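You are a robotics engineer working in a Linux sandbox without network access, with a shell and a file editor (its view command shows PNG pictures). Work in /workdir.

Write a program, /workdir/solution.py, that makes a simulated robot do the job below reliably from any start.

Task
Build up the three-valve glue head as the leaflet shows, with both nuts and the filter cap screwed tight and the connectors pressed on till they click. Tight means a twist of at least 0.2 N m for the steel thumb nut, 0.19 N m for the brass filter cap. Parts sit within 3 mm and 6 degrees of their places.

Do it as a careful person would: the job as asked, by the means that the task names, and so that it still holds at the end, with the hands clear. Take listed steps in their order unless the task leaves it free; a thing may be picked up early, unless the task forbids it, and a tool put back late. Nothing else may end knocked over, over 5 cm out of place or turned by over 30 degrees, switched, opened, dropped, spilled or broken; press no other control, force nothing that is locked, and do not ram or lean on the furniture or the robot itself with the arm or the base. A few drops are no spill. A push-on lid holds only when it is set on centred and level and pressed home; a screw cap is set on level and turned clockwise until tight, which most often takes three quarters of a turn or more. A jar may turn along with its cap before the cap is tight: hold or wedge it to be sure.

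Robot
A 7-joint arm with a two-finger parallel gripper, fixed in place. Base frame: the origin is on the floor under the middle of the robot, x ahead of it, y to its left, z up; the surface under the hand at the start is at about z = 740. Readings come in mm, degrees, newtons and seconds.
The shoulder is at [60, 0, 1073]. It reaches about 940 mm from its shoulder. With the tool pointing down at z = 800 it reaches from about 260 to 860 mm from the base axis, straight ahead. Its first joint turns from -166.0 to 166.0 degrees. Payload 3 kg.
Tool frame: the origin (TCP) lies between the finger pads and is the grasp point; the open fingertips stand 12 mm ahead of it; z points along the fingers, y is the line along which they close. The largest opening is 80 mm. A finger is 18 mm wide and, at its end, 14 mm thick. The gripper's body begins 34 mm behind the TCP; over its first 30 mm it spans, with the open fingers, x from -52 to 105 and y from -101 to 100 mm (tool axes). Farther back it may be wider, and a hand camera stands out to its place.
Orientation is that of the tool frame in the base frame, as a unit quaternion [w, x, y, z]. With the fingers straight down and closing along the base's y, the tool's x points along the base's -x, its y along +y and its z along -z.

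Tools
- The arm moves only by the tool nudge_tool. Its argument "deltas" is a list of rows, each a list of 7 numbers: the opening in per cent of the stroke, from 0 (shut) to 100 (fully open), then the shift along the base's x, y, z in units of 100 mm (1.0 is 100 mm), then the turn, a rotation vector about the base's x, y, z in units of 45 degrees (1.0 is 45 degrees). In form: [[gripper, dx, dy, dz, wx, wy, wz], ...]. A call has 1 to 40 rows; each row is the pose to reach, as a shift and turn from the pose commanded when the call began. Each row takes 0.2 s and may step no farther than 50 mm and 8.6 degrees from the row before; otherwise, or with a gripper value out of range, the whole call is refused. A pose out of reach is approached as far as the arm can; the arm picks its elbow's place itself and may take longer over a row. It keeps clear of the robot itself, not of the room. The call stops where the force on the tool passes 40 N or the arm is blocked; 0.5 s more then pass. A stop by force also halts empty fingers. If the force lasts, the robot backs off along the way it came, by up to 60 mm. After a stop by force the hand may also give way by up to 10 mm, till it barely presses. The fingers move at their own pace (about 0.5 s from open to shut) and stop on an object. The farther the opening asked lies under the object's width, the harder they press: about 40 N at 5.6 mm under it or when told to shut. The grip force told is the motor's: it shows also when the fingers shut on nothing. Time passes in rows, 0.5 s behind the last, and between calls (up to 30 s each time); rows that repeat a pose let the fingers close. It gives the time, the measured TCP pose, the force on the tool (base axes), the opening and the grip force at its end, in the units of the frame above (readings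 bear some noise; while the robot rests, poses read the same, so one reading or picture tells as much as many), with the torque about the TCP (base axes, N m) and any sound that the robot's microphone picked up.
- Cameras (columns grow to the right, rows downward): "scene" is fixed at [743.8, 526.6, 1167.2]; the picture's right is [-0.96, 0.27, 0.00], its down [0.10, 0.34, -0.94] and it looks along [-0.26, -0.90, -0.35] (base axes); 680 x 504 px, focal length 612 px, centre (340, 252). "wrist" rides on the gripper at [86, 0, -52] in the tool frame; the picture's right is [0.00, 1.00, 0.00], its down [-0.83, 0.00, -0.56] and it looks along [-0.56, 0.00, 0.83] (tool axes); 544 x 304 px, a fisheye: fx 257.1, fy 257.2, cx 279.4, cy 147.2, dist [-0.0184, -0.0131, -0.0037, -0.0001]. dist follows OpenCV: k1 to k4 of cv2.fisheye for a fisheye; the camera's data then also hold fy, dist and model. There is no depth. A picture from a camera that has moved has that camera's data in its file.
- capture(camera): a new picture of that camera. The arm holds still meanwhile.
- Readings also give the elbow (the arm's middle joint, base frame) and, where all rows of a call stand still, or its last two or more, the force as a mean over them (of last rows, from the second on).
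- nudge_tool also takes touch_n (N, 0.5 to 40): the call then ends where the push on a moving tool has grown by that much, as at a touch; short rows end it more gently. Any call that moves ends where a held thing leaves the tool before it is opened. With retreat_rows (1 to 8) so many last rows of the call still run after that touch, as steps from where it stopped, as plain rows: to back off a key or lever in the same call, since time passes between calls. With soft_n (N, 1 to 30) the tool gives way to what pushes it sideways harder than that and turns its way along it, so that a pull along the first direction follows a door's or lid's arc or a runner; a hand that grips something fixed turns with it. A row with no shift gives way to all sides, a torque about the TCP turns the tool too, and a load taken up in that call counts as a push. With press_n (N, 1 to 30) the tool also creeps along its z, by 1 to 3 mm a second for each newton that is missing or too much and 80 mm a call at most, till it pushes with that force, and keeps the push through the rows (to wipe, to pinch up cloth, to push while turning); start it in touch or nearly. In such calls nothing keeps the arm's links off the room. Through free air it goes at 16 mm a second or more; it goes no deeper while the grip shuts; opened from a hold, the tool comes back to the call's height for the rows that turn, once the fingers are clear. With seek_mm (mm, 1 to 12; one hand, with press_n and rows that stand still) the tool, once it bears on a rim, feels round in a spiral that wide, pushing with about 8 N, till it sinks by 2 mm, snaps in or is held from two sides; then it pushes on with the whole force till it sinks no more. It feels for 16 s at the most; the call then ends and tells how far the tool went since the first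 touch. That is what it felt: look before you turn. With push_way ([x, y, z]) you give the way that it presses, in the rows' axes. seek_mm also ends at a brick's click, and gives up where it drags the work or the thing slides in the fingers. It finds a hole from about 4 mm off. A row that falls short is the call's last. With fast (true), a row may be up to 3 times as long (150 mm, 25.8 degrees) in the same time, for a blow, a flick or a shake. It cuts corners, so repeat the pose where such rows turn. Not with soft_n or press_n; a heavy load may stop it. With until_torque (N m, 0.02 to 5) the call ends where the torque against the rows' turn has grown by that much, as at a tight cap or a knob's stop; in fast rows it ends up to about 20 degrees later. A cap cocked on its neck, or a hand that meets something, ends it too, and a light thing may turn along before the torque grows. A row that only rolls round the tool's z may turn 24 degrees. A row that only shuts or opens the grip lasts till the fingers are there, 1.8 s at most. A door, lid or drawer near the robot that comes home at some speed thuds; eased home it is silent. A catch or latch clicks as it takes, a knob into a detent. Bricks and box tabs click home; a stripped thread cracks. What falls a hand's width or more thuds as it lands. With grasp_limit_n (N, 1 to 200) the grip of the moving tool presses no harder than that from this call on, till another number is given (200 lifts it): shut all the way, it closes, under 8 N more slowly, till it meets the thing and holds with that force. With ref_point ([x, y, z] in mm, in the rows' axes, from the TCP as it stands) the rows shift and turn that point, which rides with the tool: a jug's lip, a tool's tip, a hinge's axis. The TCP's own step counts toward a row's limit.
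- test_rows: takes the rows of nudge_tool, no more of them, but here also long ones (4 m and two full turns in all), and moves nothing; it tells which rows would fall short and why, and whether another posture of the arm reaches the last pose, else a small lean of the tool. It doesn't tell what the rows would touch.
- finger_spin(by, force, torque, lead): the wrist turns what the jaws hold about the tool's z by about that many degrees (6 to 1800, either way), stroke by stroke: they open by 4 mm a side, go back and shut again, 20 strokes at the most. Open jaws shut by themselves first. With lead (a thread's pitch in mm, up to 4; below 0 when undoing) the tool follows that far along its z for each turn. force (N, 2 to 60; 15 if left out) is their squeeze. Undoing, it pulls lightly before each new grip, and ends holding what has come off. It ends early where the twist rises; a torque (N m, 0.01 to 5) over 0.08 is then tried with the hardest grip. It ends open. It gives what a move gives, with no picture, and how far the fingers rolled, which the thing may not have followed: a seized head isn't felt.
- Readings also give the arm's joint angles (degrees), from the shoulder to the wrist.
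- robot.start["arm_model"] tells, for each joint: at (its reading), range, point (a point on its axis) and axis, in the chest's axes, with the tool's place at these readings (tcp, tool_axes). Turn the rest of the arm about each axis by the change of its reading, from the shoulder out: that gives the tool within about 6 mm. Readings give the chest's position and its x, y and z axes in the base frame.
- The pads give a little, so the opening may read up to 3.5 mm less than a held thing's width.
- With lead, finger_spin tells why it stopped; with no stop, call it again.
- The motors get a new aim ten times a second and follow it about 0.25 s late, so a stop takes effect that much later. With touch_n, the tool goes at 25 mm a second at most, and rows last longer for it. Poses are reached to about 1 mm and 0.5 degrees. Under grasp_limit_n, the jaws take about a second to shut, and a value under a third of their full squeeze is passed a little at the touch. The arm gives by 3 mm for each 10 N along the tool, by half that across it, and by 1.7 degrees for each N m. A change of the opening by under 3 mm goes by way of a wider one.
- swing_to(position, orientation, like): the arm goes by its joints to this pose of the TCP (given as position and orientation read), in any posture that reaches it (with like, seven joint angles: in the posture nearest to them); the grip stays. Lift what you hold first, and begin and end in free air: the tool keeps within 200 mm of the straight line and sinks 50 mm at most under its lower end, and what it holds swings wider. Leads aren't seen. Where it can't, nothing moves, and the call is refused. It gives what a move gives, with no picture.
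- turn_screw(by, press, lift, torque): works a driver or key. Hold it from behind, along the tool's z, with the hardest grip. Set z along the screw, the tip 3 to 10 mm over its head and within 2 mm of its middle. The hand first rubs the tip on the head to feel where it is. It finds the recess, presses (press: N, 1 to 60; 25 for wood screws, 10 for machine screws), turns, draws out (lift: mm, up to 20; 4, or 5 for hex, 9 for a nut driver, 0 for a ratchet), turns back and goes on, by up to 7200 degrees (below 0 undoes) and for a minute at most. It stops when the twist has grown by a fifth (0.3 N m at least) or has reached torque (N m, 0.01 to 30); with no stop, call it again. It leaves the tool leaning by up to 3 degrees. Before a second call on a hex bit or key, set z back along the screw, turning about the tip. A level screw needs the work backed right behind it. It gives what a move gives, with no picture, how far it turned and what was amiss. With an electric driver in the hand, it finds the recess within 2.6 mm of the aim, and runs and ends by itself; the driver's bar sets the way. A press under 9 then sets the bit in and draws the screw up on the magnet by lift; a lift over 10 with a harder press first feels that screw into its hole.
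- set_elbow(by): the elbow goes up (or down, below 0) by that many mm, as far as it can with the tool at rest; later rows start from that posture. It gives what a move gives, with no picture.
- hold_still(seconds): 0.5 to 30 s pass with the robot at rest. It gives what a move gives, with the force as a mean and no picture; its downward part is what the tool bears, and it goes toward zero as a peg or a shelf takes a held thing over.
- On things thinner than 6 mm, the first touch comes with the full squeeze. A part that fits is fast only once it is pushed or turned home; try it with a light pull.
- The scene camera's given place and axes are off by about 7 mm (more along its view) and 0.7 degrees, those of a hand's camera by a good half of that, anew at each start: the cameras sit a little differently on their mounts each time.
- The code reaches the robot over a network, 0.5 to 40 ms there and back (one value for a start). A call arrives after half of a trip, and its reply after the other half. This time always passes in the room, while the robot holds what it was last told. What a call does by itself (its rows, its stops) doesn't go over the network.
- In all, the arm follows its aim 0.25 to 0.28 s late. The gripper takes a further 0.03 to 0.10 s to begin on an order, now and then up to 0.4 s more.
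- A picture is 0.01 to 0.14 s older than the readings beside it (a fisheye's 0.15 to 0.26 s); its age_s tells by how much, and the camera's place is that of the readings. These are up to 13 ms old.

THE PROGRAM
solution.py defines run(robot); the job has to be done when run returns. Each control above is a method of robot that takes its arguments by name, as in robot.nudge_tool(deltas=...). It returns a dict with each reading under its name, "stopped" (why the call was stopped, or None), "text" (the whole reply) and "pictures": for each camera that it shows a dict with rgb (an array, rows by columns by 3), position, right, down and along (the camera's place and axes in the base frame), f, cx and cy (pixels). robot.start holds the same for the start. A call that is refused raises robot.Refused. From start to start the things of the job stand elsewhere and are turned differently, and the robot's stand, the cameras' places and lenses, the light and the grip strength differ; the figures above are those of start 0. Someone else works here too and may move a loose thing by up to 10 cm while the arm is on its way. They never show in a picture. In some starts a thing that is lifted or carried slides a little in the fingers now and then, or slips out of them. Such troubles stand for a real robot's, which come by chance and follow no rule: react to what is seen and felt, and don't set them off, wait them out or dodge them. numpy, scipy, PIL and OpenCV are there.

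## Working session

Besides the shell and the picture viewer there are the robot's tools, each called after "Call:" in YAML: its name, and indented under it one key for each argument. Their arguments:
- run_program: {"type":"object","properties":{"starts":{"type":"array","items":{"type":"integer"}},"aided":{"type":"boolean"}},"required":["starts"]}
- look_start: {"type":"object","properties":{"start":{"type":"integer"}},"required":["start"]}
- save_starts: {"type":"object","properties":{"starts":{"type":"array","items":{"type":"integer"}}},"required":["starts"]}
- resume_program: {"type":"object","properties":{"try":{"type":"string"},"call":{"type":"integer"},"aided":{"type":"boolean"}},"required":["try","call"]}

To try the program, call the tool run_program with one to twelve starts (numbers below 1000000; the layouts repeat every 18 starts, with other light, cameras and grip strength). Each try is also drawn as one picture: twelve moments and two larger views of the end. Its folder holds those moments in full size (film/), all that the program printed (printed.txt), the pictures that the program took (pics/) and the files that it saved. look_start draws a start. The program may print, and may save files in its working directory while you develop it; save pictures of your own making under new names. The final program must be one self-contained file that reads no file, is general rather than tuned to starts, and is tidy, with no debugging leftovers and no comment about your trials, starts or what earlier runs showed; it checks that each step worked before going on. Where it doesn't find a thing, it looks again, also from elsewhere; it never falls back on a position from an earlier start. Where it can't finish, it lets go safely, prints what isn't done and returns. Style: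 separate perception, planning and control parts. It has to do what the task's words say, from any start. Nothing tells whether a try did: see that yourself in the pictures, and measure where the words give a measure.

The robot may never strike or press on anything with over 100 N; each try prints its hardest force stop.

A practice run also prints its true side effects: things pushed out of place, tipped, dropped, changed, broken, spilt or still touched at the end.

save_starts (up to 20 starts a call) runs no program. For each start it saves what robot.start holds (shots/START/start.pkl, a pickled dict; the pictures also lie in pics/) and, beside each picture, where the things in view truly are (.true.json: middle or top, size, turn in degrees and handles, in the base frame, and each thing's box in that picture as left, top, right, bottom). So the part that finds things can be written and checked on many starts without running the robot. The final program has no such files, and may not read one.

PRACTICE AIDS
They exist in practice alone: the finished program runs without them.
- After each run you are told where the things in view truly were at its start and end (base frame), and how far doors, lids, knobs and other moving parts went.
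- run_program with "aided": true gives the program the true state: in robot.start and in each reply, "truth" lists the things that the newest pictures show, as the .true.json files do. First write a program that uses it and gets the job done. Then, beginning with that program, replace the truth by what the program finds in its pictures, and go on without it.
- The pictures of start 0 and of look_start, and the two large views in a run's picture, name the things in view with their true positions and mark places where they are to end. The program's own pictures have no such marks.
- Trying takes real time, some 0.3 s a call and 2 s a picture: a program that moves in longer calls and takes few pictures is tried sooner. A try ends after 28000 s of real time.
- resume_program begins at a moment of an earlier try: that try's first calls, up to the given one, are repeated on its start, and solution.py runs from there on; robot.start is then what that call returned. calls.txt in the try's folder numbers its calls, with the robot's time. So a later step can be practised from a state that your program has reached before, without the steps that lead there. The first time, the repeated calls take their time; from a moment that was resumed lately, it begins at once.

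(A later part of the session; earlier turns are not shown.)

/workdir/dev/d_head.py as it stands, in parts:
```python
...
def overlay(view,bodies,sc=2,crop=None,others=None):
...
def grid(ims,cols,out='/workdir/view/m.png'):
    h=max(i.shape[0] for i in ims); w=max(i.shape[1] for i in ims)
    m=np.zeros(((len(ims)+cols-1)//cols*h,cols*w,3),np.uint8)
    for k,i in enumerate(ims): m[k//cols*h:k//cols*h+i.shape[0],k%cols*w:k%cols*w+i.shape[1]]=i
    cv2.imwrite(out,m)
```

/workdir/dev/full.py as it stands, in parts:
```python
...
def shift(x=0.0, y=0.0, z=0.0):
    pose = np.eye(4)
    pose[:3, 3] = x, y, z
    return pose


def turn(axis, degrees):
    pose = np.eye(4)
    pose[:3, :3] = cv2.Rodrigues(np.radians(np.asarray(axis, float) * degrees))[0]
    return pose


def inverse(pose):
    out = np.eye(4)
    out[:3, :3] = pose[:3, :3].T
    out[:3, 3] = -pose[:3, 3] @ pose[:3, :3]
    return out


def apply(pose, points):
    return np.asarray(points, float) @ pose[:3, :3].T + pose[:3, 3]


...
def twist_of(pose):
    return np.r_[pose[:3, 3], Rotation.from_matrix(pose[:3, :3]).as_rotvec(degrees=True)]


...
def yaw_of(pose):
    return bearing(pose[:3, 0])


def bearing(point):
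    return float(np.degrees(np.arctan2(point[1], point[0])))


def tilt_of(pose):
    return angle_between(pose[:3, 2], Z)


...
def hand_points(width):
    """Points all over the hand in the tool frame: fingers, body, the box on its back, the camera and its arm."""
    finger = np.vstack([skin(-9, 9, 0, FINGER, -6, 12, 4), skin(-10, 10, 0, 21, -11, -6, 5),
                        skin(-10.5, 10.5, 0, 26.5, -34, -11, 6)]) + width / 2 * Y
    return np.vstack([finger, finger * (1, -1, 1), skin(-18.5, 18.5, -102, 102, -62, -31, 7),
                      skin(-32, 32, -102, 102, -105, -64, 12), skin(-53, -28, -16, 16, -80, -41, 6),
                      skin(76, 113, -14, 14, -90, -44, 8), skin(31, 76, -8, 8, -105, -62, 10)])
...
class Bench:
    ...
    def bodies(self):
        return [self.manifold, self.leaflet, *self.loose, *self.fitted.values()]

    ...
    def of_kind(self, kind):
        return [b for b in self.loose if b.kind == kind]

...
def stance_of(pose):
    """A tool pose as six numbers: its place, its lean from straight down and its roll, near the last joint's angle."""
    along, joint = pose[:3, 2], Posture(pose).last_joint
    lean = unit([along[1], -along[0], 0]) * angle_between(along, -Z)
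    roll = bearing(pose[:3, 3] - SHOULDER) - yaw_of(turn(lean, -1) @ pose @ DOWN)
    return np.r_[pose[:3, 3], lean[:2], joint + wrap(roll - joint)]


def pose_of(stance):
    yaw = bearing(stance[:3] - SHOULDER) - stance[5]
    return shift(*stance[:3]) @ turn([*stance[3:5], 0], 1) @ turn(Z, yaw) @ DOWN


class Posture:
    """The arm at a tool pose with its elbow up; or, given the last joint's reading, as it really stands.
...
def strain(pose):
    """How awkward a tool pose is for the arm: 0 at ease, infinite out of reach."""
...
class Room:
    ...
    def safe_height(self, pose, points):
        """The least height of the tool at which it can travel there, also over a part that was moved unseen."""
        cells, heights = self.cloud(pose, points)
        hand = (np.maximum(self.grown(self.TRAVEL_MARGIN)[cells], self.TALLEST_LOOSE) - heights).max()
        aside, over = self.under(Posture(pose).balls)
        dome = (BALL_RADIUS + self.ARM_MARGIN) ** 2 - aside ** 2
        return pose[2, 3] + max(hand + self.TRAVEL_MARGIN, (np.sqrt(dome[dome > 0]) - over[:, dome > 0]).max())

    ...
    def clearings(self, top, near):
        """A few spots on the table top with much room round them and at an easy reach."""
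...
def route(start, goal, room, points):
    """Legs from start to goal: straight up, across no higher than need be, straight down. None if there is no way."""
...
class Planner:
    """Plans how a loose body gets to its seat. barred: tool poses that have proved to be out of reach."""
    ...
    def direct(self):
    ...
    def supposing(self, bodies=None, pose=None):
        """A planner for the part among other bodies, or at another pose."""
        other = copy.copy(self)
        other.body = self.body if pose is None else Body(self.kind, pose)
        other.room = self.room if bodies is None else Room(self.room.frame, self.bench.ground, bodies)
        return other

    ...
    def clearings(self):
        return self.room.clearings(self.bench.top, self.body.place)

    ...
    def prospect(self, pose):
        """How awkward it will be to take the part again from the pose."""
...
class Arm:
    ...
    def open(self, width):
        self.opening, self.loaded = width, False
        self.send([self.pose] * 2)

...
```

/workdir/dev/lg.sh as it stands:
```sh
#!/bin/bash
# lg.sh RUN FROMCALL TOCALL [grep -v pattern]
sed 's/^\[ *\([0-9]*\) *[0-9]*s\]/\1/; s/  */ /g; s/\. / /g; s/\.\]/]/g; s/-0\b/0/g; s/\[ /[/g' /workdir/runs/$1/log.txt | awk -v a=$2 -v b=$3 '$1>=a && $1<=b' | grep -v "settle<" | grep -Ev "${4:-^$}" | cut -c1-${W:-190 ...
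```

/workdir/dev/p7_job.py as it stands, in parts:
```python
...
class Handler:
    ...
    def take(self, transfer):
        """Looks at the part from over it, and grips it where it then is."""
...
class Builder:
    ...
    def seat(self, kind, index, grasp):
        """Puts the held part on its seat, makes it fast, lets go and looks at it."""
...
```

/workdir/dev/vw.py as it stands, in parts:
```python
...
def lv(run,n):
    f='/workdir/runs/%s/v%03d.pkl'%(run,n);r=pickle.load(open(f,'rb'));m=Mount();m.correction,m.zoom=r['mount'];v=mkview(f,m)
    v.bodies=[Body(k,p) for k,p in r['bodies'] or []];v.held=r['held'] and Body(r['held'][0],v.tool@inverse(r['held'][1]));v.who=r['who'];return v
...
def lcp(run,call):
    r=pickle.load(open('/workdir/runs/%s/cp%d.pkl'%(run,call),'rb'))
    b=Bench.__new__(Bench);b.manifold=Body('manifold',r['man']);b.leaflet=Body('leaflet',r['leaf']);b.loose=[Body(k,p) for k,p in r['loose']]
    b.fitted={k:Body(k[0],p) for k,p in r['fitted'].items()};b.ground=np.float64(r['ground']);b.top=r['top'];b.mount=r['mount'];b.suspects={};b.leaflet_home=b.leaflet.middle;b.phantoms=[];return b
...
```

```bash
cd /workdir/dev; for a in "718 745" "1067 1122" "1156 1183"; do W=175 ./lg.sh 033_start37 $a "follow|view|raise|confirm|approach|CHECK"; echo; done; grep -c thud ../runs/033_start37/log.txt; grep thud ../runs/033_start37/log.txt | cut -c1-50
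```

```text
718 candidates tube [('0.91', array([-57., -259., 11]), 97), ('0.33', array([-57., -271., 11]), 96)]
718 PLAN tube at [-57 -259 11] tilt 97: roll 15 lean 42 cant 0 op 35 c 28 -> roll -122 lean 55 cant 0 op 27 c 38 seat
722 open<take n2 p[-57.6 -254.4 65.8] q3 15 q7 10 F[0 0 0] Tz 0.03 w 35.1 g 0 t 1060 
726 squeeze<take n2 p[-58 -253.5 15.4] q3 14 q7 10 F[0 0 0] Tz 0.00 w 18.5 g 33 t 1065 {'grasp_limit_n': 35.0} 
727 move<rise<lift n3 p[-56.9 -253.9 26.1] q3 14 q7 10 F[0 -1 -1] Tz 0.01 w 18.5 g 33 t 1066 {'touch_n': 15} 
731 slide tube None truth-seen [0.3 0.1 0.4] tilt 2 dyaw 0
732 move<insert<seat n5 p[68.4 1.5 127.2] q3 31 q7 -134 F[0 0 -2] Tz 0.03 w 18.5 g 33 t 1076 {'touch_n': 8} 
739 insert<seat n13 p[68.4 2.2 94.4] q3 31 q7 -135 F[0 0 5] Tz 0.00 w 18.5 g 32 t 1085 {'touch_n': 8} 
740 unload<let_go<seat n3 p[68.4 2.2 94.4] q3 31 q7 -135 F[-1 0 5] Tz 0.02 w 18.5 g 33 t 1086 
741 move<unload<let_go<seat n4 p[68.5 2.1 94.4] q3 31 q7 -135 F[-1 0 5] Tz 0.03 w 18.5 g 33 t 1088 
742 move<unload<let_go<seat n4 p[68.8 2.5 94.5] q3 31 q7 -135 F[-1 0 3] Tz 0.00 w 18.5 g 33 t 1089 
743 open<let_go<seat n2 p[68.8 2.3 94.4] q3 31 q7 -135 F[0 0 0] Tz 0.01 w 27.5 g 0 t 1090 
744 move<rise<let_go<seat n5 p[68.6 4.1 143.9] q3 32 q7 -133 F[0 -1 0] Tz 0.01 w 27.5 g 0 t 1092 
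745 refit on_seat<inspect<seat tube share 0.72 [0 0.1 0.7 0.3 0.6 0 ] truth-seen [0.5 0 -1.3] tilt 0 dyaw 0
745 PLAN coil at [311 -169 17] tilt 0: roll -64 lean 0 cant 0 op 50 c 1 -> roll -79 lean 0 cant 0 op 42 c 0 seat

1067 candidates coil [('0.84', array([-298., -153., 17]), 90), ('0.55', array([-298., -153., 17]), 180), ('0.55', array([-298., -153., 17]), 180), ('0.44', array([-298., -153.
1067 PLAN coil at [-298 -153 17] tilt 90: roll 97 lean 55 cant 0 op 50 c 48 -> roll -91 lean 35 cant 0 op 42 c 28 seat
1072 open<take n2 p[-279.7 -156.1 69.4] q3 -2 q7 32 F[0 0 0] Tz 0.01 w 50.2 g 0 t 1578 
1078 squeeze<take n2 p[-280 -157.2 20.3] q3 0 q7 29 F[0 0 0] Tz 0.00 w 33.9 g 34 t 1585 {'grasp_limit_n': 35.0} 
1079 move<rise<lift n3 p[-279.6 -156.3 29.3] q3 0 q7 29 F[0 -1 -1] Tz 0.01 w 33.9 g 34 t 1586 {'touch_n': 15} 
1083 slide coil None truth-seen [0.2 0.2 0.6] tilt 1 dyaw 0
1084 move<insert<seat n5 p[68.8 0.3 137.8] q3 -6 q7 -130 F[0 -1 -2] Tz 0.01 w 33.9 g 34 t 1596 {'touch_n': 8} 
1085 insert<seat n14 p[68 1.3 102 ] q3 -5 q7 -132 F[0 0 0] Tz 0.01 w 33.9 g 34 t 1599 {'touch_n': 8} stopped in row 13: force changed by as much as was asked
1086 unload<let_go<seat n3 p[68.1 1.4 102 ] q3 -5 q7 -132 F[-3 -2 1] Tz 0.02 w 33.9 g 34 t 1600 
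1087 open<let_go<seat n2 p[68.1 1.3 102 ] q3 -5 q7 -132 F[0 0 0] Tz 0.02 w 41.9 g 0 t 1602 
1088 move<rise<let_go<seat n5 p[67.6 2.4 152.4] q3 -5 q7 -128 F[0 0 0] Tz 0.02 w 41.9 g 0 t 1603 
1089 refit on_seat<inspect<seat coil share 0.73 [0.3 2.1 1 0.3 0.7 0.2] truth-seen [0.8 0.2 -1 ] tilt 0 dyaw 0
1098 refit on_seat<inspect<seat coil share 0.66 [0.6 1.9 1.3 0.2 0.3 0.2] truth-seen [-1.2 0.4 -1.3] tilt 0 dyaw 0
1098 TROUBLE coil 2 it does not sit right
1098 PLAN coil at [66 -11 88] tilt 0: roll -91 lean 0 cant 0 op 50 c 2 -> roll -91 lean 0 cant 0 op 42 c 0 seat
1102 open<take n2 p[65.6 1.7 153.7] q3 -15 q7 -97 F[0 0 0] Tz 0.01 w 49.4 g 0 t 1617 
1106 squeeze<take n2 p[66.4 1.1 102.5] q3 -13 q7 -98 F[0 0 0] Tz 0.01 w 33.9 g 33 t 1623 {'grasp_limit_n': 35.0} 
1107 move<rise<lift n3 p[65.8 1 113.1] q3 -15 q7 -99 F[0 0 -1] Tz 0.00 w 33.9 g 33 t 1624 {'touch_n': 15} 
1110 slide coil None truth-seen [0.8 0.4 -1.8] tilt 0 dyaw 0
1111 move<insert<seat n5 p[65 0.4 137.2] q3 -15 q7 -98 F[0 0 -1] Tz 0.02 w 33.9 g 33 t 1628 {'touch_n': 8} 
1118 insert<seat n13 p[65.6 0.1 102.5] q3 -13 q7 -98 F[-1 -1 0] Tz 0.00 w 33.9 g 33 t 1637 {'touch_n': 8} stopped in row 13: force changed by as much as was asked
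1119 unload<let_go<seat n3 p[65.6 0.1 102.6] q3 -13 q7 -98 F[0 0 0] Tz 0.01 w 33.9 g 33 t 1638 
1120 open<let_go<seat n2 p[66.2 0.7 102.5] q3 -13 q7 -98 F[0 0 0] Tz 0.00 w 41.8 g 0 t 1640 
1121 move<rise<let_go<seat n5 p[66.3 0.1 152 ] q3 -14 q7 -97 F[0 0 1] Tz 0.01 w 41.8 g 0 t 1641 
1122 refit on_seat<inspect<seat coil share 0.72 [0.2 0.1 0.8 0.2 0.8 0.1] truth-seen [0.5 0.5 0.8] tilt 0 dyaw 0
1122 PLAN bar at [549 -206 5] tilt 0: roll 69 lean 0 cant 0 op 40 c 4 -> roll -85 lean 0 cant 0 op 32 c 5 seat

1156 candidates bar [('0.92', array([-18., 61., 5]), 0), ('0.63', array([15., 57., 5]), 0), ('0.62', array([-27., 62., 5]), 0), ('0.61', array([-8., 60., 5]), 0)]
1156 RESCUE bar
1156 PLAN bar at [-18 61 5] tilt 0: roll -71 lean 40 cant 0 op 32 c 113 -> roll -78 lean 40 cant 0 op 32 c 25 seat
1160 open<take n2 p[-88.7 70.6 66.6] q3 -24 q7 -54 F[0 0 0] Tz 0.05 w 32.2 g 0 t 1700 
1166 squeeze<take n2 p[-88.7 70.3 16.3] q3 -24 q7 -53 F[0 0 0] Tz 0.02 w 23.7 g 33 t 1708 {'grasp_limit_n': 35.0} 
1167 move<rise<lift n3 p[-89.2 70.9 25.2] q3 -24 q7 -54 F[0 0 -1] Tz 0.01 w 23.7 g 33 t 1709 {'touch_n': 15} 
1170 slide bar None truth-seen [0.2 0.3 0.3] tilt 180 dyaw 0
1171 move<insert<seat n5 p[-71.1 1.1 144.4] q3 -28 q7 -55 F[0 0 -1] Tz 0.01 w 23.7 g 33 t 1715 {'touch_n': 8} 
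1177 insert<seat n11 p[-72.2 0.6 120.3] q3 -28 q7 -54 F[-1 -1 6] Tz 0.05 w 23.7 g 33 t 1722 {'touch_n': 8} 
1178 unload<let_go<seat n3 p[-72.2 0.5 120.3] q3 -28 q7 -54 F[-1 -1 5] Tz 0.01 w 23.7 g 33 t 1723 
1179 move<unload<let_go<seat n4 p[-72.2 0.5 120.3] q3 -28 q7 -54 F[-1 -1 5] Tz 0.01 w 23.7 g 33 t 1724 
1180 move<unload<let_go<seat n4 p[-72.2 0.4 120.4] q3 -28 q7 -54 F[0 0 1] Tz 0.00 w 23.7 g 33 t 1726 
1181 open<let_go<seat n2 p[-72 0.5 119.4] q3 -28 q7 -54 F[0 0 0] Tz 0.02 w 31.8 g 0 t 1727 
1182 move<rise<let_go<seat n5 p[-73.2 -1.1 169.6] q3 -29 q7 -56 F[0 0 0] Tz 0.03 w 31.8 g 0 t 1728 
1183 refit on_seat<inspect<seat bar share 0.75 [0.1 0 0.3 0 0.5 0.3] truth-seen [0.6 0.1 0.4] tilt 180 dyaw 0
1183 PLAN nut at [23 117 8] tilt 0: roll -42 lean 0 cant 0 op 42 c 0 -> roll -157 lean 0 cant 0 op 34 c 0 seat

3
[ 250  534s]    open<follow<travel<seat      n2  p
[ 667  979s]    open<follow<travel<seat      n2  p
[ 757 1059s]    open<follow<travel<seat      n2  p
```

```bash
cd /workdir/dev; for r in 36 41 43 46 49; do echo == $r; W=200 ./lg.sh 033_start$r 0 3000 | tac | awk '/DROP /{print;exit}{print}' | tac | grep -E "DROP|PLAN|on_seat|TROUBLE|candid|SHOVE|HINDR|EASE|view v.*seek" | sed 's/cant 0 //g; s/op [0-9]* //g; s/array//g; s/view<circle<//' | cut -c1-170 | awk '/view v/{if(p!=$4)printf "%s %s; ",$3,$4;p=$4;next}{print}' | head -22; done
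```

```text
== 36
991 DROP filter [109 -21 150]
991 TROUBLE filter 0 let go on purpose
v114 seek; 1002 refit on_seat<seek filter share 0.19 [0 0.1 1.3 0.4 0.4 0 ] truth-seen [9.3 29.3 10.6] tilt 0 dyaw 0
v117 examine<look_for<seek; 1011 candidates filter [('0.19', ([38., -47., 10]), 90), ('0.18', ([50., -41., 23]), 0)]
v120 view<sweep<look_for<seek; 1036 candidates filter [('0.26', ([656., -109., 10]), 90), ('0.24', ([655., 91., 10]), 90)]
v128 examine<follow_up<look_for<seek; 1040 candidates filter []
1043 candidates filter []
1043 TROUBLE filter 0 none is in sight
== 41
570 DROP nut [64 -14 153]
570 TROUBLE nut 1 let go on purpose
v073 seek; 581 refit on_seat<seek nut share 0.18 [0.6 0 0.8 0.1 0.9 0 ] 
v076 examine<look_for<seek; 590 candidates connector [('0.37', ([61., -175., 11]), 90), ('0.34', ([62., -176., 12]), 0), ('0.31', ([58., -172., 16]), 90), ('0.30', ([60., -176., 11]), 90)]
590 candidates nut [('0.38', ([56., -175., 13]), 90), ('0.38', ([59., -172., 11]), 50), ('0.33', ([59., -169., 8]), 0), ('0.32', ([65., -166., 13]), 90)]
v079 examine<follow_up<look_for<seek; 599 candidates connector [('0.57', ([47., -197., 12]), 0), ('0.56', ([47., -197., 12]), 0), ('0.40', ([47., -199., 11]), 90), ('0.40', ([47., -197., 12]), 180)]
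599 candidates nut [('0.38', ([57., -171., 11]), 50), ('0.34', ([58., -174., 13]), 90), ('0.32', ([60., -170., 8]), 0), ('0.31', ([59., -168., 13]), 90)]
v082 view<sweep<look_for<seek; 623 candidates nut [('0.43', ([57., -168., 11]), 50), ('0.38', ([58., -169., 8]), 0), ('0.37', ([58., -171., 13]), 90), ('0.27', ([-579., 238., 11]), 50)]
v090 examine<follow_up<look_for<seek; 632 candidates nut [('0.34', ([57., -171., 11]), 50), ('0.28', ([59., -167., 13]), 90), ('0.19', ([55., -172., 8]), 180)]
632 TROUBLE nut 1 none is in sight
== 43
404 DROP bar [14 -18 148]
404 TROUBLE bar 0 let go on purpose
v065 seek; 415 refit on_seat<seek bar share 0.26 [0.3 0.2 0.5 1.7 1.7 0.2] (no truth near)
v068 examine<look_for<seek; 424 candidates bar []
v071 view<sweep<look_for<seek; 449 candidates bar []
449 TROUBLE bar 0 none is in sight
== 46
250 DROP plunger [8 10 179]
250 TROUBLE plunger 2 let go on purpose
v047 examine<look_for<seek; 261 candidates tube [('0.79', ([4., 85., 26]), 0)]
261 candidates plunger [('0.71', ([100., 124., 6]), 90), ('0.26', ([91., 102., 6]), 90)]
270 SHOVE ('plunger', ([99., 119., 12]), 'by', ([-30., 17., 0]), ([0., 0., -148]), 0) True
290 candidates plunger [('0.55', ([84., 132., 6]), 90)]
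290 PLAN plunger at [84 132 6] tilt 90: roll 31 lean 35 c 91 -> roll -100 lean 35 c 371 TABLE
316 candidates plunger [('0.54', ([490., -184., 6]), 90)]
316 PLAN plunger at [490 -184 6] tilt 90: roll -101 lean 0 c 6 -> roll -85 lean 0 c 351 TABLE
340 candidates plunger [('0.56', ([486., -180., 6]), 90), ('0.32', ([495., -195., 6]), 90)]
340 PLAN plunger at [486 -180 6] tilt 90: roll 94 lean 35 c 74 -> roll -127 lean 55 c 40 seat
340 TROUBLE plunger 2 the hand cannot get there
340 PLAN plunger at [486 -180 6] tilt 90: roll -86 lean 0 c 5 -> roll -85 lean 0 c 351 TABLE
366 candidates plunger [('0.58', ([489., -179., 6]), 90), ('0.34', ([502., -200., 6]), 90)]
366 PLAN plunger at [489 -179 6] tilt 90: roll -85 lean 0 c 5 -> roll -85 lean 0 c 351 TABLE
396 candidates plunger [('0.61', ([488., -181., 6]), 90)]
396 PLAN plunger at [488 -181 6] tilt 90: roll -86 lean 0 c 5 -> roll -85 lean 0 c 351 TABLE
422 candidates plunger [('0.59', ([489., -180., 6]), 90), ('0.33', ([502., -200., 6]), 90)]
422 PLAN plunger at [489 -180 6] tilt 90: roll -86 lean 0 c 5 -> roll -85 lean 0 c 351 TABLE
451 candidates plunger [('0.59', ([491., -179., 6]), 90)]
451 PLAN plunger at [491 -179 6] tilt 90: roll -85 lean 0 c 5 -> roll -85 lean 0 c 351 TABLE
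480 candidates plunger [('0.59', ([492., -178., 6]), 90)]
== 49
799 DROP coil [3 -5 161]
799 TROUBLE coil 1 let go on purpose
v139 seek; 811 refit on_seat<seek coil share 0.34 [0.1 0 0.6 0.3 0.8 1.9] truth-seen [1.9 -2.8 0.5] tilt 0 dyaw 15
v142 examine<look_for<seek; 820 candidates coil []
v145 view<sweep<look_for<seek; 845 candidates coil []
845 PLAN coil at [83 163 17] tilt 90: roll -31 lean 10 c 62 -> roll -67 lean 10 c 357 TABLE
852 TROUBLE coil 1 the fingers met something on their way down
v154 examine<look_for<seek; 862 candidates coil [('0.67', ([88., 169., 17]), 90), ('0.39', ([88., 169., 17]), 0), ('0.38', ([108., 185., 17]), 180), ('0.38', ([88., 169., 17]), 180)]
v157 view<sweep<look_for<seek; 887 candidates coil []
887 PLAN coil at [87 169 17] tilt 90: roll -16 lean 0 c 81 -> roll -52 lean 0 c 350 TABLE
894 TROUBLE coil 1 the fingers met something on their way down
v166 examine<look_for<seek; 905 candidates coil [('0.71', ([88., 170., 17]), 90), ('0.43', ([109., 185., 17]), 180), ('0.39', ([91., 188., 17]), 180), ('0.39', ([88., 170., 17]), 0)]
v169 view<sweep<look_for<seek; 929 candidates coil []
929 PLAN coil at [88 170 17] tilt 90: roll -15 lean 10 c 87 -> roll -52 lean 10 c 357 TABLE
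936 TROUBLE coil 1 the fingers met something on their way down
v178 examine<look_for<seek; 947 candidates coil [('0.35', ([89., 172., 17]), 90), ('0.24', ([88., 172., 17]), 180)]
v181 examine<follow_up<look_for<seek; 956 candidates coil [('0.37', ([88., 171., 17]), 90), ('0.27', ([89., 171., 17]), 180), ('0.23', ([109., 184., 17]), 180), ('0.18', ([90., 188., 17]), 180)]
v184 view<sweep<look_for<seek; 981 candidates coil [('0.59', ([89., 172., 17]), 90), ('0.40', ([89., 172., 17]), 180), ('0.38', ([89., 171., 17]), 180), ('0.37', ([88., 181., 17]), 90)]
981 PLAN coil at [89 172 17] tilt 90: roll -26 lean 7 cant 5 c 64 -> roll -67 lean 5 c 369 TABLE
986 TROUBLE coil 1 it is not to be seen where it was
v193 examine<look_for<seek; 996 candidates coil [('0.32', ([89., 173., 17]), 90), ('0.25', ([88., 173., 17]), 180)]
v196 examine<follow_up<look_for<seek; 1005 candidates coil [('0.38', ([89., 171., 17]), 90), ('0.26', ([89., 171., 17]), 180), ('0.23', ([108., 183., 17]), 180), ('0.20', ([86., 168., 17]), 180)]
```

```bash
cd /workdir/dev; cat > t55.py <<'E'
__name__='x';exec(open('vw.py').read())
ims=[]
def add(run,n,at,h=64,B=False):
    v=lv(run,n);p=apply(v.bodies[0].pose,at)
    im=overlay(v,v.bodies[2:] if B else [],3,(p,h),v.bodies).copy();cv2.putText(im,'%s %d'%(run[-2:],n),(3,14),0,.5,(0,255,255),1);ims.append(im)
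add('033_start36',114,(109,-10,70));add('033_start36',115,(109,-10,70))
add('033_start41',79,(55,-175,10));add('033_start41',80,(55,-175,10))
add('033_start49',139,(0,0,90));add('033_start49',140,(0,0,90))
add('033_start49',153,(83,163,17),B=True);add('033_start49',154,(83,163,17))
add('033_start49',155,(83,163,17));add('033_start49',156,(83,163,17))
L=[int(l.split('view v')[1][:3]) for l in open('/workdir/runs/033_start37/log.txt') if 'view v' in l and 1150<int(l[1:5])<1184]
add('033_start37',L[-1],(0,0,110));add('033_start43',68,(18,-77,10))
grid(ims,4)
E
python3 t55.py; W=170 ./lg.sh 033_start49 846 853; W=170 ./lg.sh 033_start49 888 894 follow;
```

```text
847 follow<follow<travel<take n11 p[99.4 162.5 77.2] q3 13 q7 -30 F[0 1 0] Tz 0.00 w 9.8 g 0 t 1300 
848 follow<follow<travel<take n3 p[100.5 164.7 71.8] q3 13 q7 -30 F[0 0 0] Tz 0.01 w 9.8 g 0 t 1301 
849 open<take n2 p[100.6 164.9 72.1] q3 13 q7 -30 F[0 0 0] Tz 0.01 w 48.9 g 0 t 1302 
850 view v153 take
850 confirm take coil [83 164 17] True 0.51(0.63) truth-seen [0.2 0.2 0.2] tilt 90 dyaw 11
851 approach<take n6 p[98.6 166.3 31.7] q3 12 q7 -30 F[-1 1 0] Tz 0.00 w 48.9 g 0 t 1305 {'touch_n': 8} stopped in row 6: force changed by as much as was asked
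852 unload<approach<take n3 p[98.8 166.4 31.9] q3 12 q7 -30 F[0 0 1] Tz 0.00 w 48.9 g 0 t 1306 
852 TROUBLE coil 1 the fingers met something on their way down
853 move<rise<withdraw n12 p[98.3 165 190.2] q3 15 q7 -30 F[-1 0 0] Tz 0.00 w 48.9 g 0 t 1309 
853 CHECKPOINT coil 1
891 open<take n2 p[102.9 169.5 73.5] q3 -26 q7 -31 F[0 0 0] Tz 0.01 w 55.9 g 0 t 1364 
892 view v165 take
892 confirm take coil [87 170 17] True 0.59(0.66) truth-seen [0.1 0.7 0.2] tilt 90 dyaw 10
893 approach<take n6 p[102.2 171.1 40.1] q3 -24 q7 -31 F[-1 0 1] Tz 0.03 w 56.0 g 0 t 1367 {'touch_n': 8} stopped in row 6: force changed by as much as was asked
894 unload<approach<take n3 p[102.3 171.1 40.1] q3 -24 q7 -31 F[0 0 1] Tz 0.03 w 56.0 g 0 t 1368 
894 TROUBLE coil 1 the fingers met something on their way down
```

View /workdir/view/m.png

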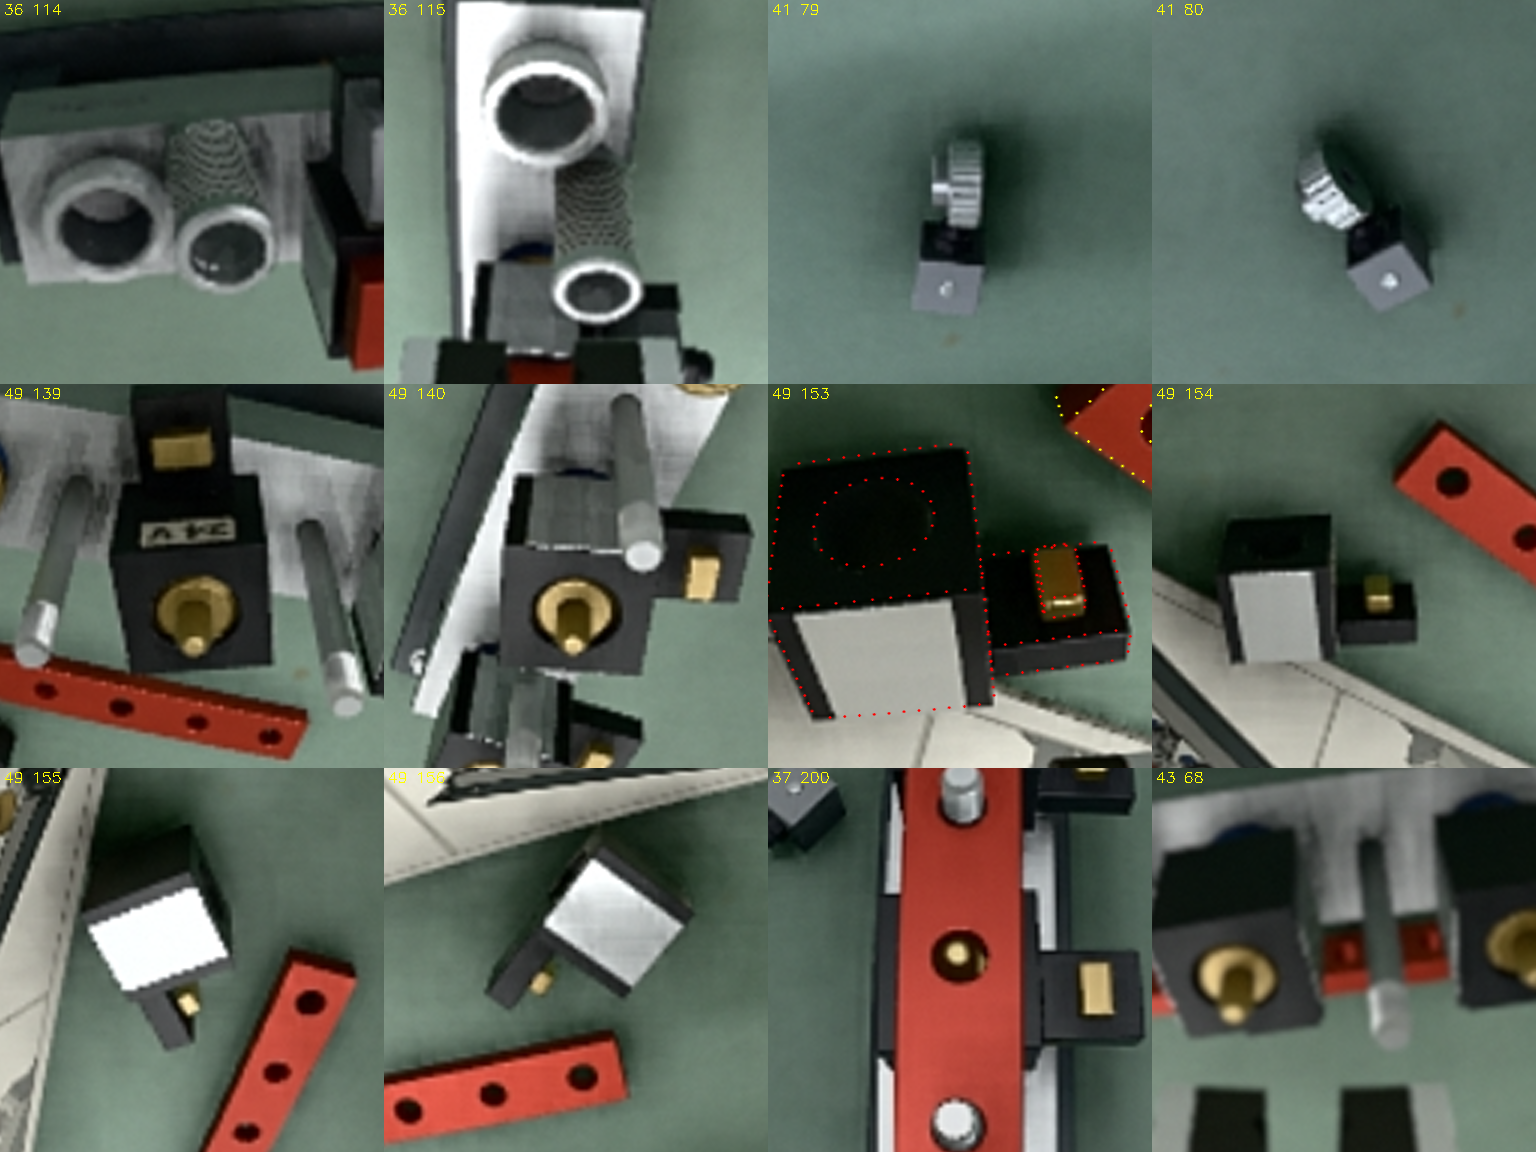

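```bash
cd /workdir/dev; ls ../runs/033_start46/cp3*.pkl | tr '\n' ' '; grep UNREACH ../runs/033_start46/log.txt | cut -c1-500 | head -3; cat > t56.py <<'E'
__name__='x';exec(open('vw.py').read())
b=lcp('033_start46',366)
v=lv('033_start46',60)
print(np.round(b.manifold.place),yaw_of(b.manifold.pose))
for n in range(58,66):
    v=lv('033_start46',n)
    P=[x for x in v.bodies if x.kind=='plunger' and tilt_of(x.pose)>45]
    if P: break
body=P[0];b.loose=[x for x in b.loose if x.kind!='plunger']+[body]
p=Planner(b,body,b.seat('plunger',2),[])
print(np.round(body.middle),bearing(body.pose[:3,2]),[np.round(c) for c in p.clearings])
for c in p.clearings[:3]:
  for yaw in range(0,360,30):
    pose=shift(*c)@shift(z=6)@turn(Z,yaw)@turn(Y,90)@shift(z=-38)
    t=time.time();d=p.supposing(pose=pose).direct();print('%d: %.0f/%.0f'%(yaw,p.prospect(pose),d.cost),end='  ')
  print('%.1fs'%(time.time()-t))
E
python3 t56.py
```

```text
../runs/033_start46/cp307.pkl ../runs/033_start46/cp331.pkl ../runs/033_start46/cp340.pkl ../runs/033_start46/cp356.pkl ../runs/033_start46/cp387.pkl Traceback (most recent call last):
  File "/workdir/dev/t56.py", line 2, in <module>
    b=lcp('033_start46',366)
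  File "<string>", line 14, in lcp
FileNotFoundError: [Errno 2] No such file or directory: '/workdir/runs/033_start46/cp366.pkl'
```

```bash
cd /workdir/dev; sed -i "s/,366)/,340)/" t56.py; python3 - <<'E'
s=open('t56.py').read()
a=s.index("v=lv('033_start46',60)");b=s.index("p=Planner")
open('t56.py','w').write(s[:a]+"print(np.round(b.manifold.place),yaw_of(b.manifold.pose));body=b.of_kind('plunger')[0]\n"+s[b:])
E
python3 t56.py; W=220 ./lg.sh 033_start46 338 345
```

```text
[590.  12. 740.] -90.03365840019974
[ 410. -475.  746.] -149.2361161282249 [array([ 400., -483.,  740.]), array([441., 207., 740.]), array([491., 257., 740.]), array([401., 267., 740.])]
0: 0/69  30: 0/68  60: 6/69  90: 100/inf  120: 100/inf  150: 100/inf  180: 12/85  210: 0/119  240: 0/inf  270: 0/inf  300: 0/inf  330: 0/71  0.2s
0: 0/73  30: 0/72  60: 0/71  90: 0/69  120: 0/68  150: 100/80  180: 100/inf  210: 100/inf  240: 100/inf  270: 100/88  300: 0/75  330: 0/74  0.2s
0: 0/73  30: 0/72  60: 0/71  90: 0/69  120: 0/68  150: 13/76  180: 100/inf  210: 100/inf  240: 100/inf  270: 14/87  300: 0/76  330: 0/75  0.2s
339 follow<follow<view<circle<ex n13 p[528.1 -166.7 171.6] q3 -5 q7 -182 F[1 -1 0] Tz 0.01 w 9.3 g 0 t 506 
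340 view v063 view<circle<examine<look_for<seek
340 confirm review<examine<look_ cap [406 -20 22] True 0.80(0.66) 
340 confirm review<examine<look_ coil [446 58 17] True 0.51(0.61) 0.27(0.49) 0.20(0.40) 0.25(0.42) truth-seen [0.9 0.5 0 ] tilt 0 dyaw -1
340 confirm review<examine<look_ connector [357 -140 12] True 0.60(0.63) 0.38(0.47) 0.33(0.56) 0.35(0.57) (no truth near)
340 candidates plunger [('0.56', array([486., -180., 6]), 90), ('0.32', array([495., -195., 6]), 90)]
340 PLAN plunger at [486 -180 6] tilt 90: roll 94 lean 35 cant 0 op 28 c 74 -> roll -127 lean 55 cant 0 op 20 c 40 seat
340 TROUBLE plunger 2 the hand cannot get there
340 CHECKPOINT plunger 2
340 PLAN plunger at [486 -180 6] tilt 90: roll -86 lean 0 cant 0 op 28 c 5 -> roll -85 lean 0 cant 0 op 28 c 351 TABLE
342 follow<follow<travel<take n16 p[494.4 -189.7 64.7] q3 -19 q7 -99 F[0 0 0] Tz 0.01 w 9.3 g 0 t 515 
343 open<take n2 p[494.4 -189.7 64.7] q3 -19 q7 -99 F[0 0 0] Tz 0.05 w 28.5 g 0 t 516 
344 view v064 take
344 confirm take plunger [487 -180 6] True 0.91(0.77) truth-seen [0.7 0.5 0.1] tilt 90 dyaw 0
345 approach<take n6 p[492.6 -191 19.4] q3 -17 q7 -100 F[0 -1 0] Tz 0.02 w 28.5 g 0 t 518 {'touch_n': 8} 
```

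```bash
cd /workdir/dev; cat > t57.py <<'E'
__name__='x';exec(open('vw.py').read())
b=lcp('033_start46',340);body=b.of_kind('plunger')[0]
p=Planner(b,body,b.seat('plunger',2),[]);t=p.direct()
start=lv('033_start46',63).tool;goal=shift(z=50)@t.take.pose
a,c=stance_of(start),stance_of(goal);print(a,c,strain(t.take.pose),strain(goal))
room=b.room();pts=hand_points(28)
for s in np.linspace(0,1,12):
    q=pose_of(a+s*(c-a));P=Posture(q);print(np.round(a+s*(c-a)),'need %.0f'%room.safe_height(q,pts),'strain %.0f'%strain(q),'%.0f %.0f %.0f'%(P.stretch,P.bend,P.last_joint))
print(route(start,goal,room,pts) is None)
E
python3 t57.py
```

```text
[ 423.5  -516.1   911.6    -0.     -0.26 -180.07] [ 396.16 -482.86  806.79   17.9   -30.07   94.08] 0.0 0.0
[ 424. -516.  912.   -0.   -0. -180.] need 812 strain 5 545 46 -180
[ 421. -513.  902.    2.   -3. -155.] need 1709 strain 0 539 44 -159
[ 419. -510.  893.    3.   -6. -130.] need 1715 strain 0 535 43 -138
[ 416. -507.  883.    5.   -8. -105.] need 815 strain 0 531 41 -118
[ 414. -504.  873.    7.  -11.  -80.] need 814 strain 0 528 40 -97
[ 411. -501.  864.    8.  -14.  -55.] need 818 strain 0 526 39 -77
[ 409. -498.  854.   10.  -17.  -31.] need 821 strain 0 525 38 -57
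[ 406. -495.  845.   11.  -19.   -6.] need 822 strain 0 524 37 -37
[ 404. -492.  835.   13.  -22.   19.] need 824 strain 0 524 36 -16
[ 401. -489.  826.   15.  -25.   44.] need 1565 strain 0 525 36 5
[ 399. -486.  816.   16.  -27.   69.] need 1609 strain 0 526 35 26
[ 396. -483.  807.   18.  -30.   94.] need 1625 strain 0 527 35 47
True
```

```bash
cd /workdir/dev; cat > t58.py <<'E'
__name__='x';exec(open('vw.py').read())
ims=[]
for n in (153,154,155,156):
    v=lv('033_start49',n);ims.append(overlay(v,v.bodies[1:2],1.4,None,v.bodies))
    print([(np.round(t['centre'],1),t['yaw'],t['tilt']) for t in v.truth if 'leaf' in t['name']],np.round(twist_of(inverse(v.bodies[0].pose)@v.bodies[1].pose),1))
grid(ims,2)
for n in range(1,200,3):
    v=lv('033_start49',n)
    for t in v.truth:
        if 'leaf' in t['name']: print(n,np.round(t['centre'],1),t['yaw'],end='; ')
E
python3 t58.py
```

```text
[] [ 57.7 205.3   0.    0.   -0.   -1.5]
[] [ 57.7 205.3   0.    0.   -0.   -1.5]
[] [ 57.7 205.3   0.    0.   -0.   -1.5]
[] [ 57.7 205.3   0.    0.   -0.   -1.5]
```

View /workdir/view/m.png

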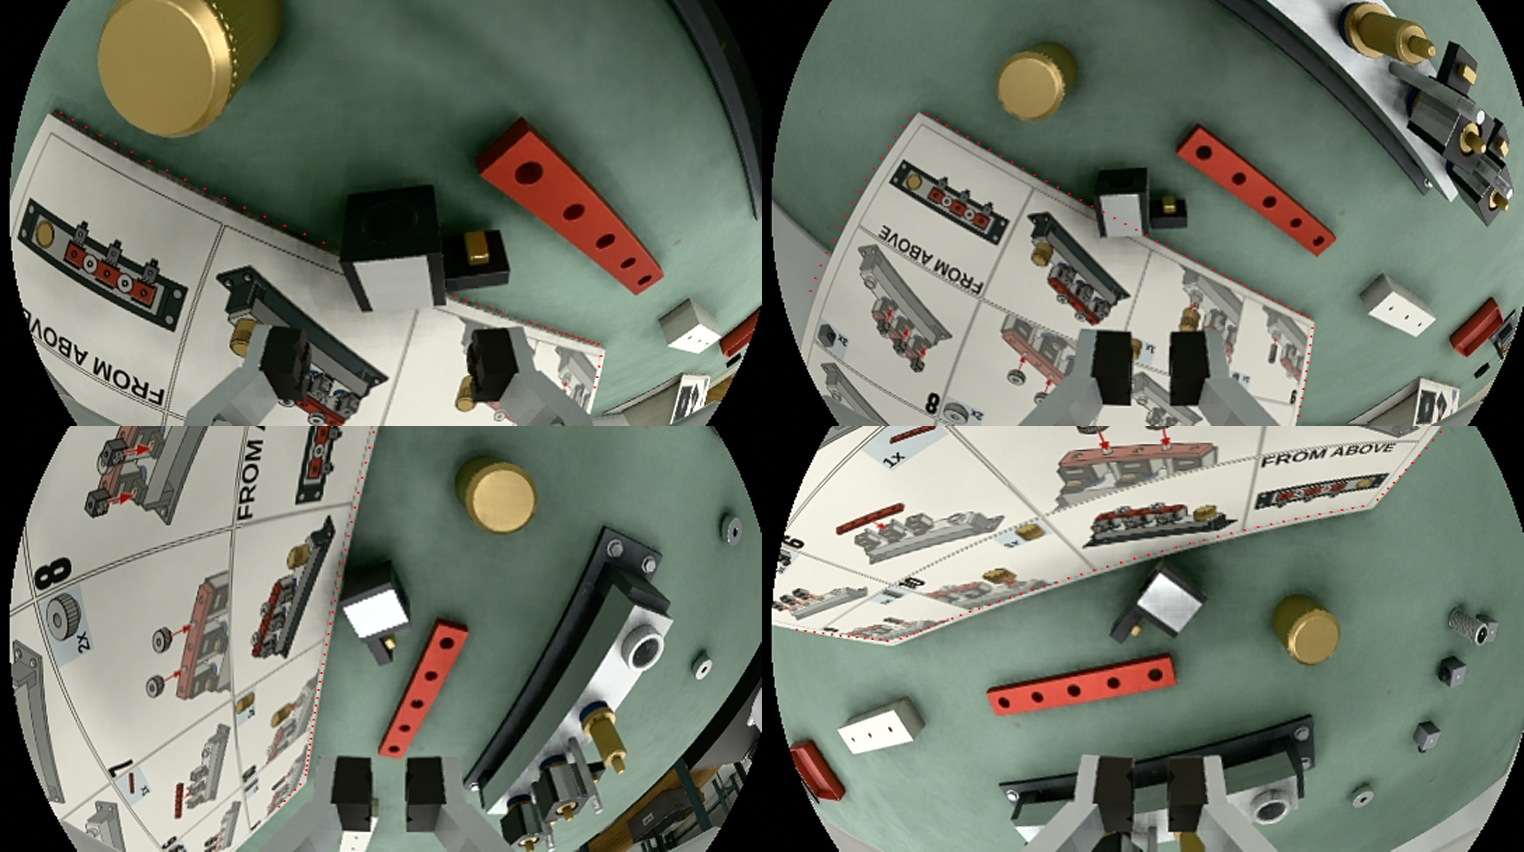

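```bash
cd /workdir; ls; ls dev; wc -l dev/p*.py; cat solution.py; cat dev/build.sh
```

```text
dev
pics
runs
shots
solution.py
start0
view
B0.pkl
B1.pkl
__pycache__
bak
base.py
build.sh
cal0.py
cal1.py
cal2.py
col0.py
crop.py
d_drop.py
d_head.py
d_run.py
drop.json
e1.py
e2.py
e3.py
e4.py
edit.py
fit0.py
full.py
geo.py
lg.sh
model0.py
mont.py
p1_core.py
p2_kit.py
p3_view.py
p3b_find.py
p4_bench.py
p5_plan.py
p5b_grasp.py
p6_arm.py
p7_job.py
slides.pkl
t1.py
t10.py
t11.py
t12.py
t13.py
t14.py
t15.py
t16.py
t17.py
t18.py
t19.py
t2.py
t20.py
t21.py
t22.py
t23.py
t24.py
t25.py
t26.py
t27.py
t28.py
t29.py
t3.py
t30.py
t31.py
t32.py
t33.py
t34.py
t35.py
t36.py
t37.py
t38.py
t39.py
t4.py
t40.py
t41.py
t42.py
t43.py
t44.py
t45.py
t46.py
t47.py
t48.py
t49.py
t5.py
t50.py
t51.out
t51.py
t52.py
t53.py
t54.py
t55.py
t56.py
t57.py
t58.py
t6.py
t7.py
t8.py
t9.py
vw.py
x0.npy
x1.py
x_arm.py
x_head.py
x_survey.py
   244 dev/p1_core.py
   152 dev/p2_kit.py
   263 dev/p3_view.py
   125 dev/p3b_find.py
   304 dev/p4_bench.py
   191 dev/p5_plan.py
   309 dev/p5b_grasp.py
   150 dev/p6_arm.py
   556 dev/p7_job.py
  2294 total
exec(open('/workdir/dev/d_drop.py').read())
#!/bin/bash
# writes the self-contained program
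cd /workdir/dev; cat p1_core.py p2_kit.py p3_view.py p3b_find.py p4_bench.py p5_plan.py p5b_grasp.py p6_arm.py p7_job.py > /workdir/dev/full.py
python3 -m py_compile full.py && [ "$1" = go ] && cp full.py /workdir/solution.py
```

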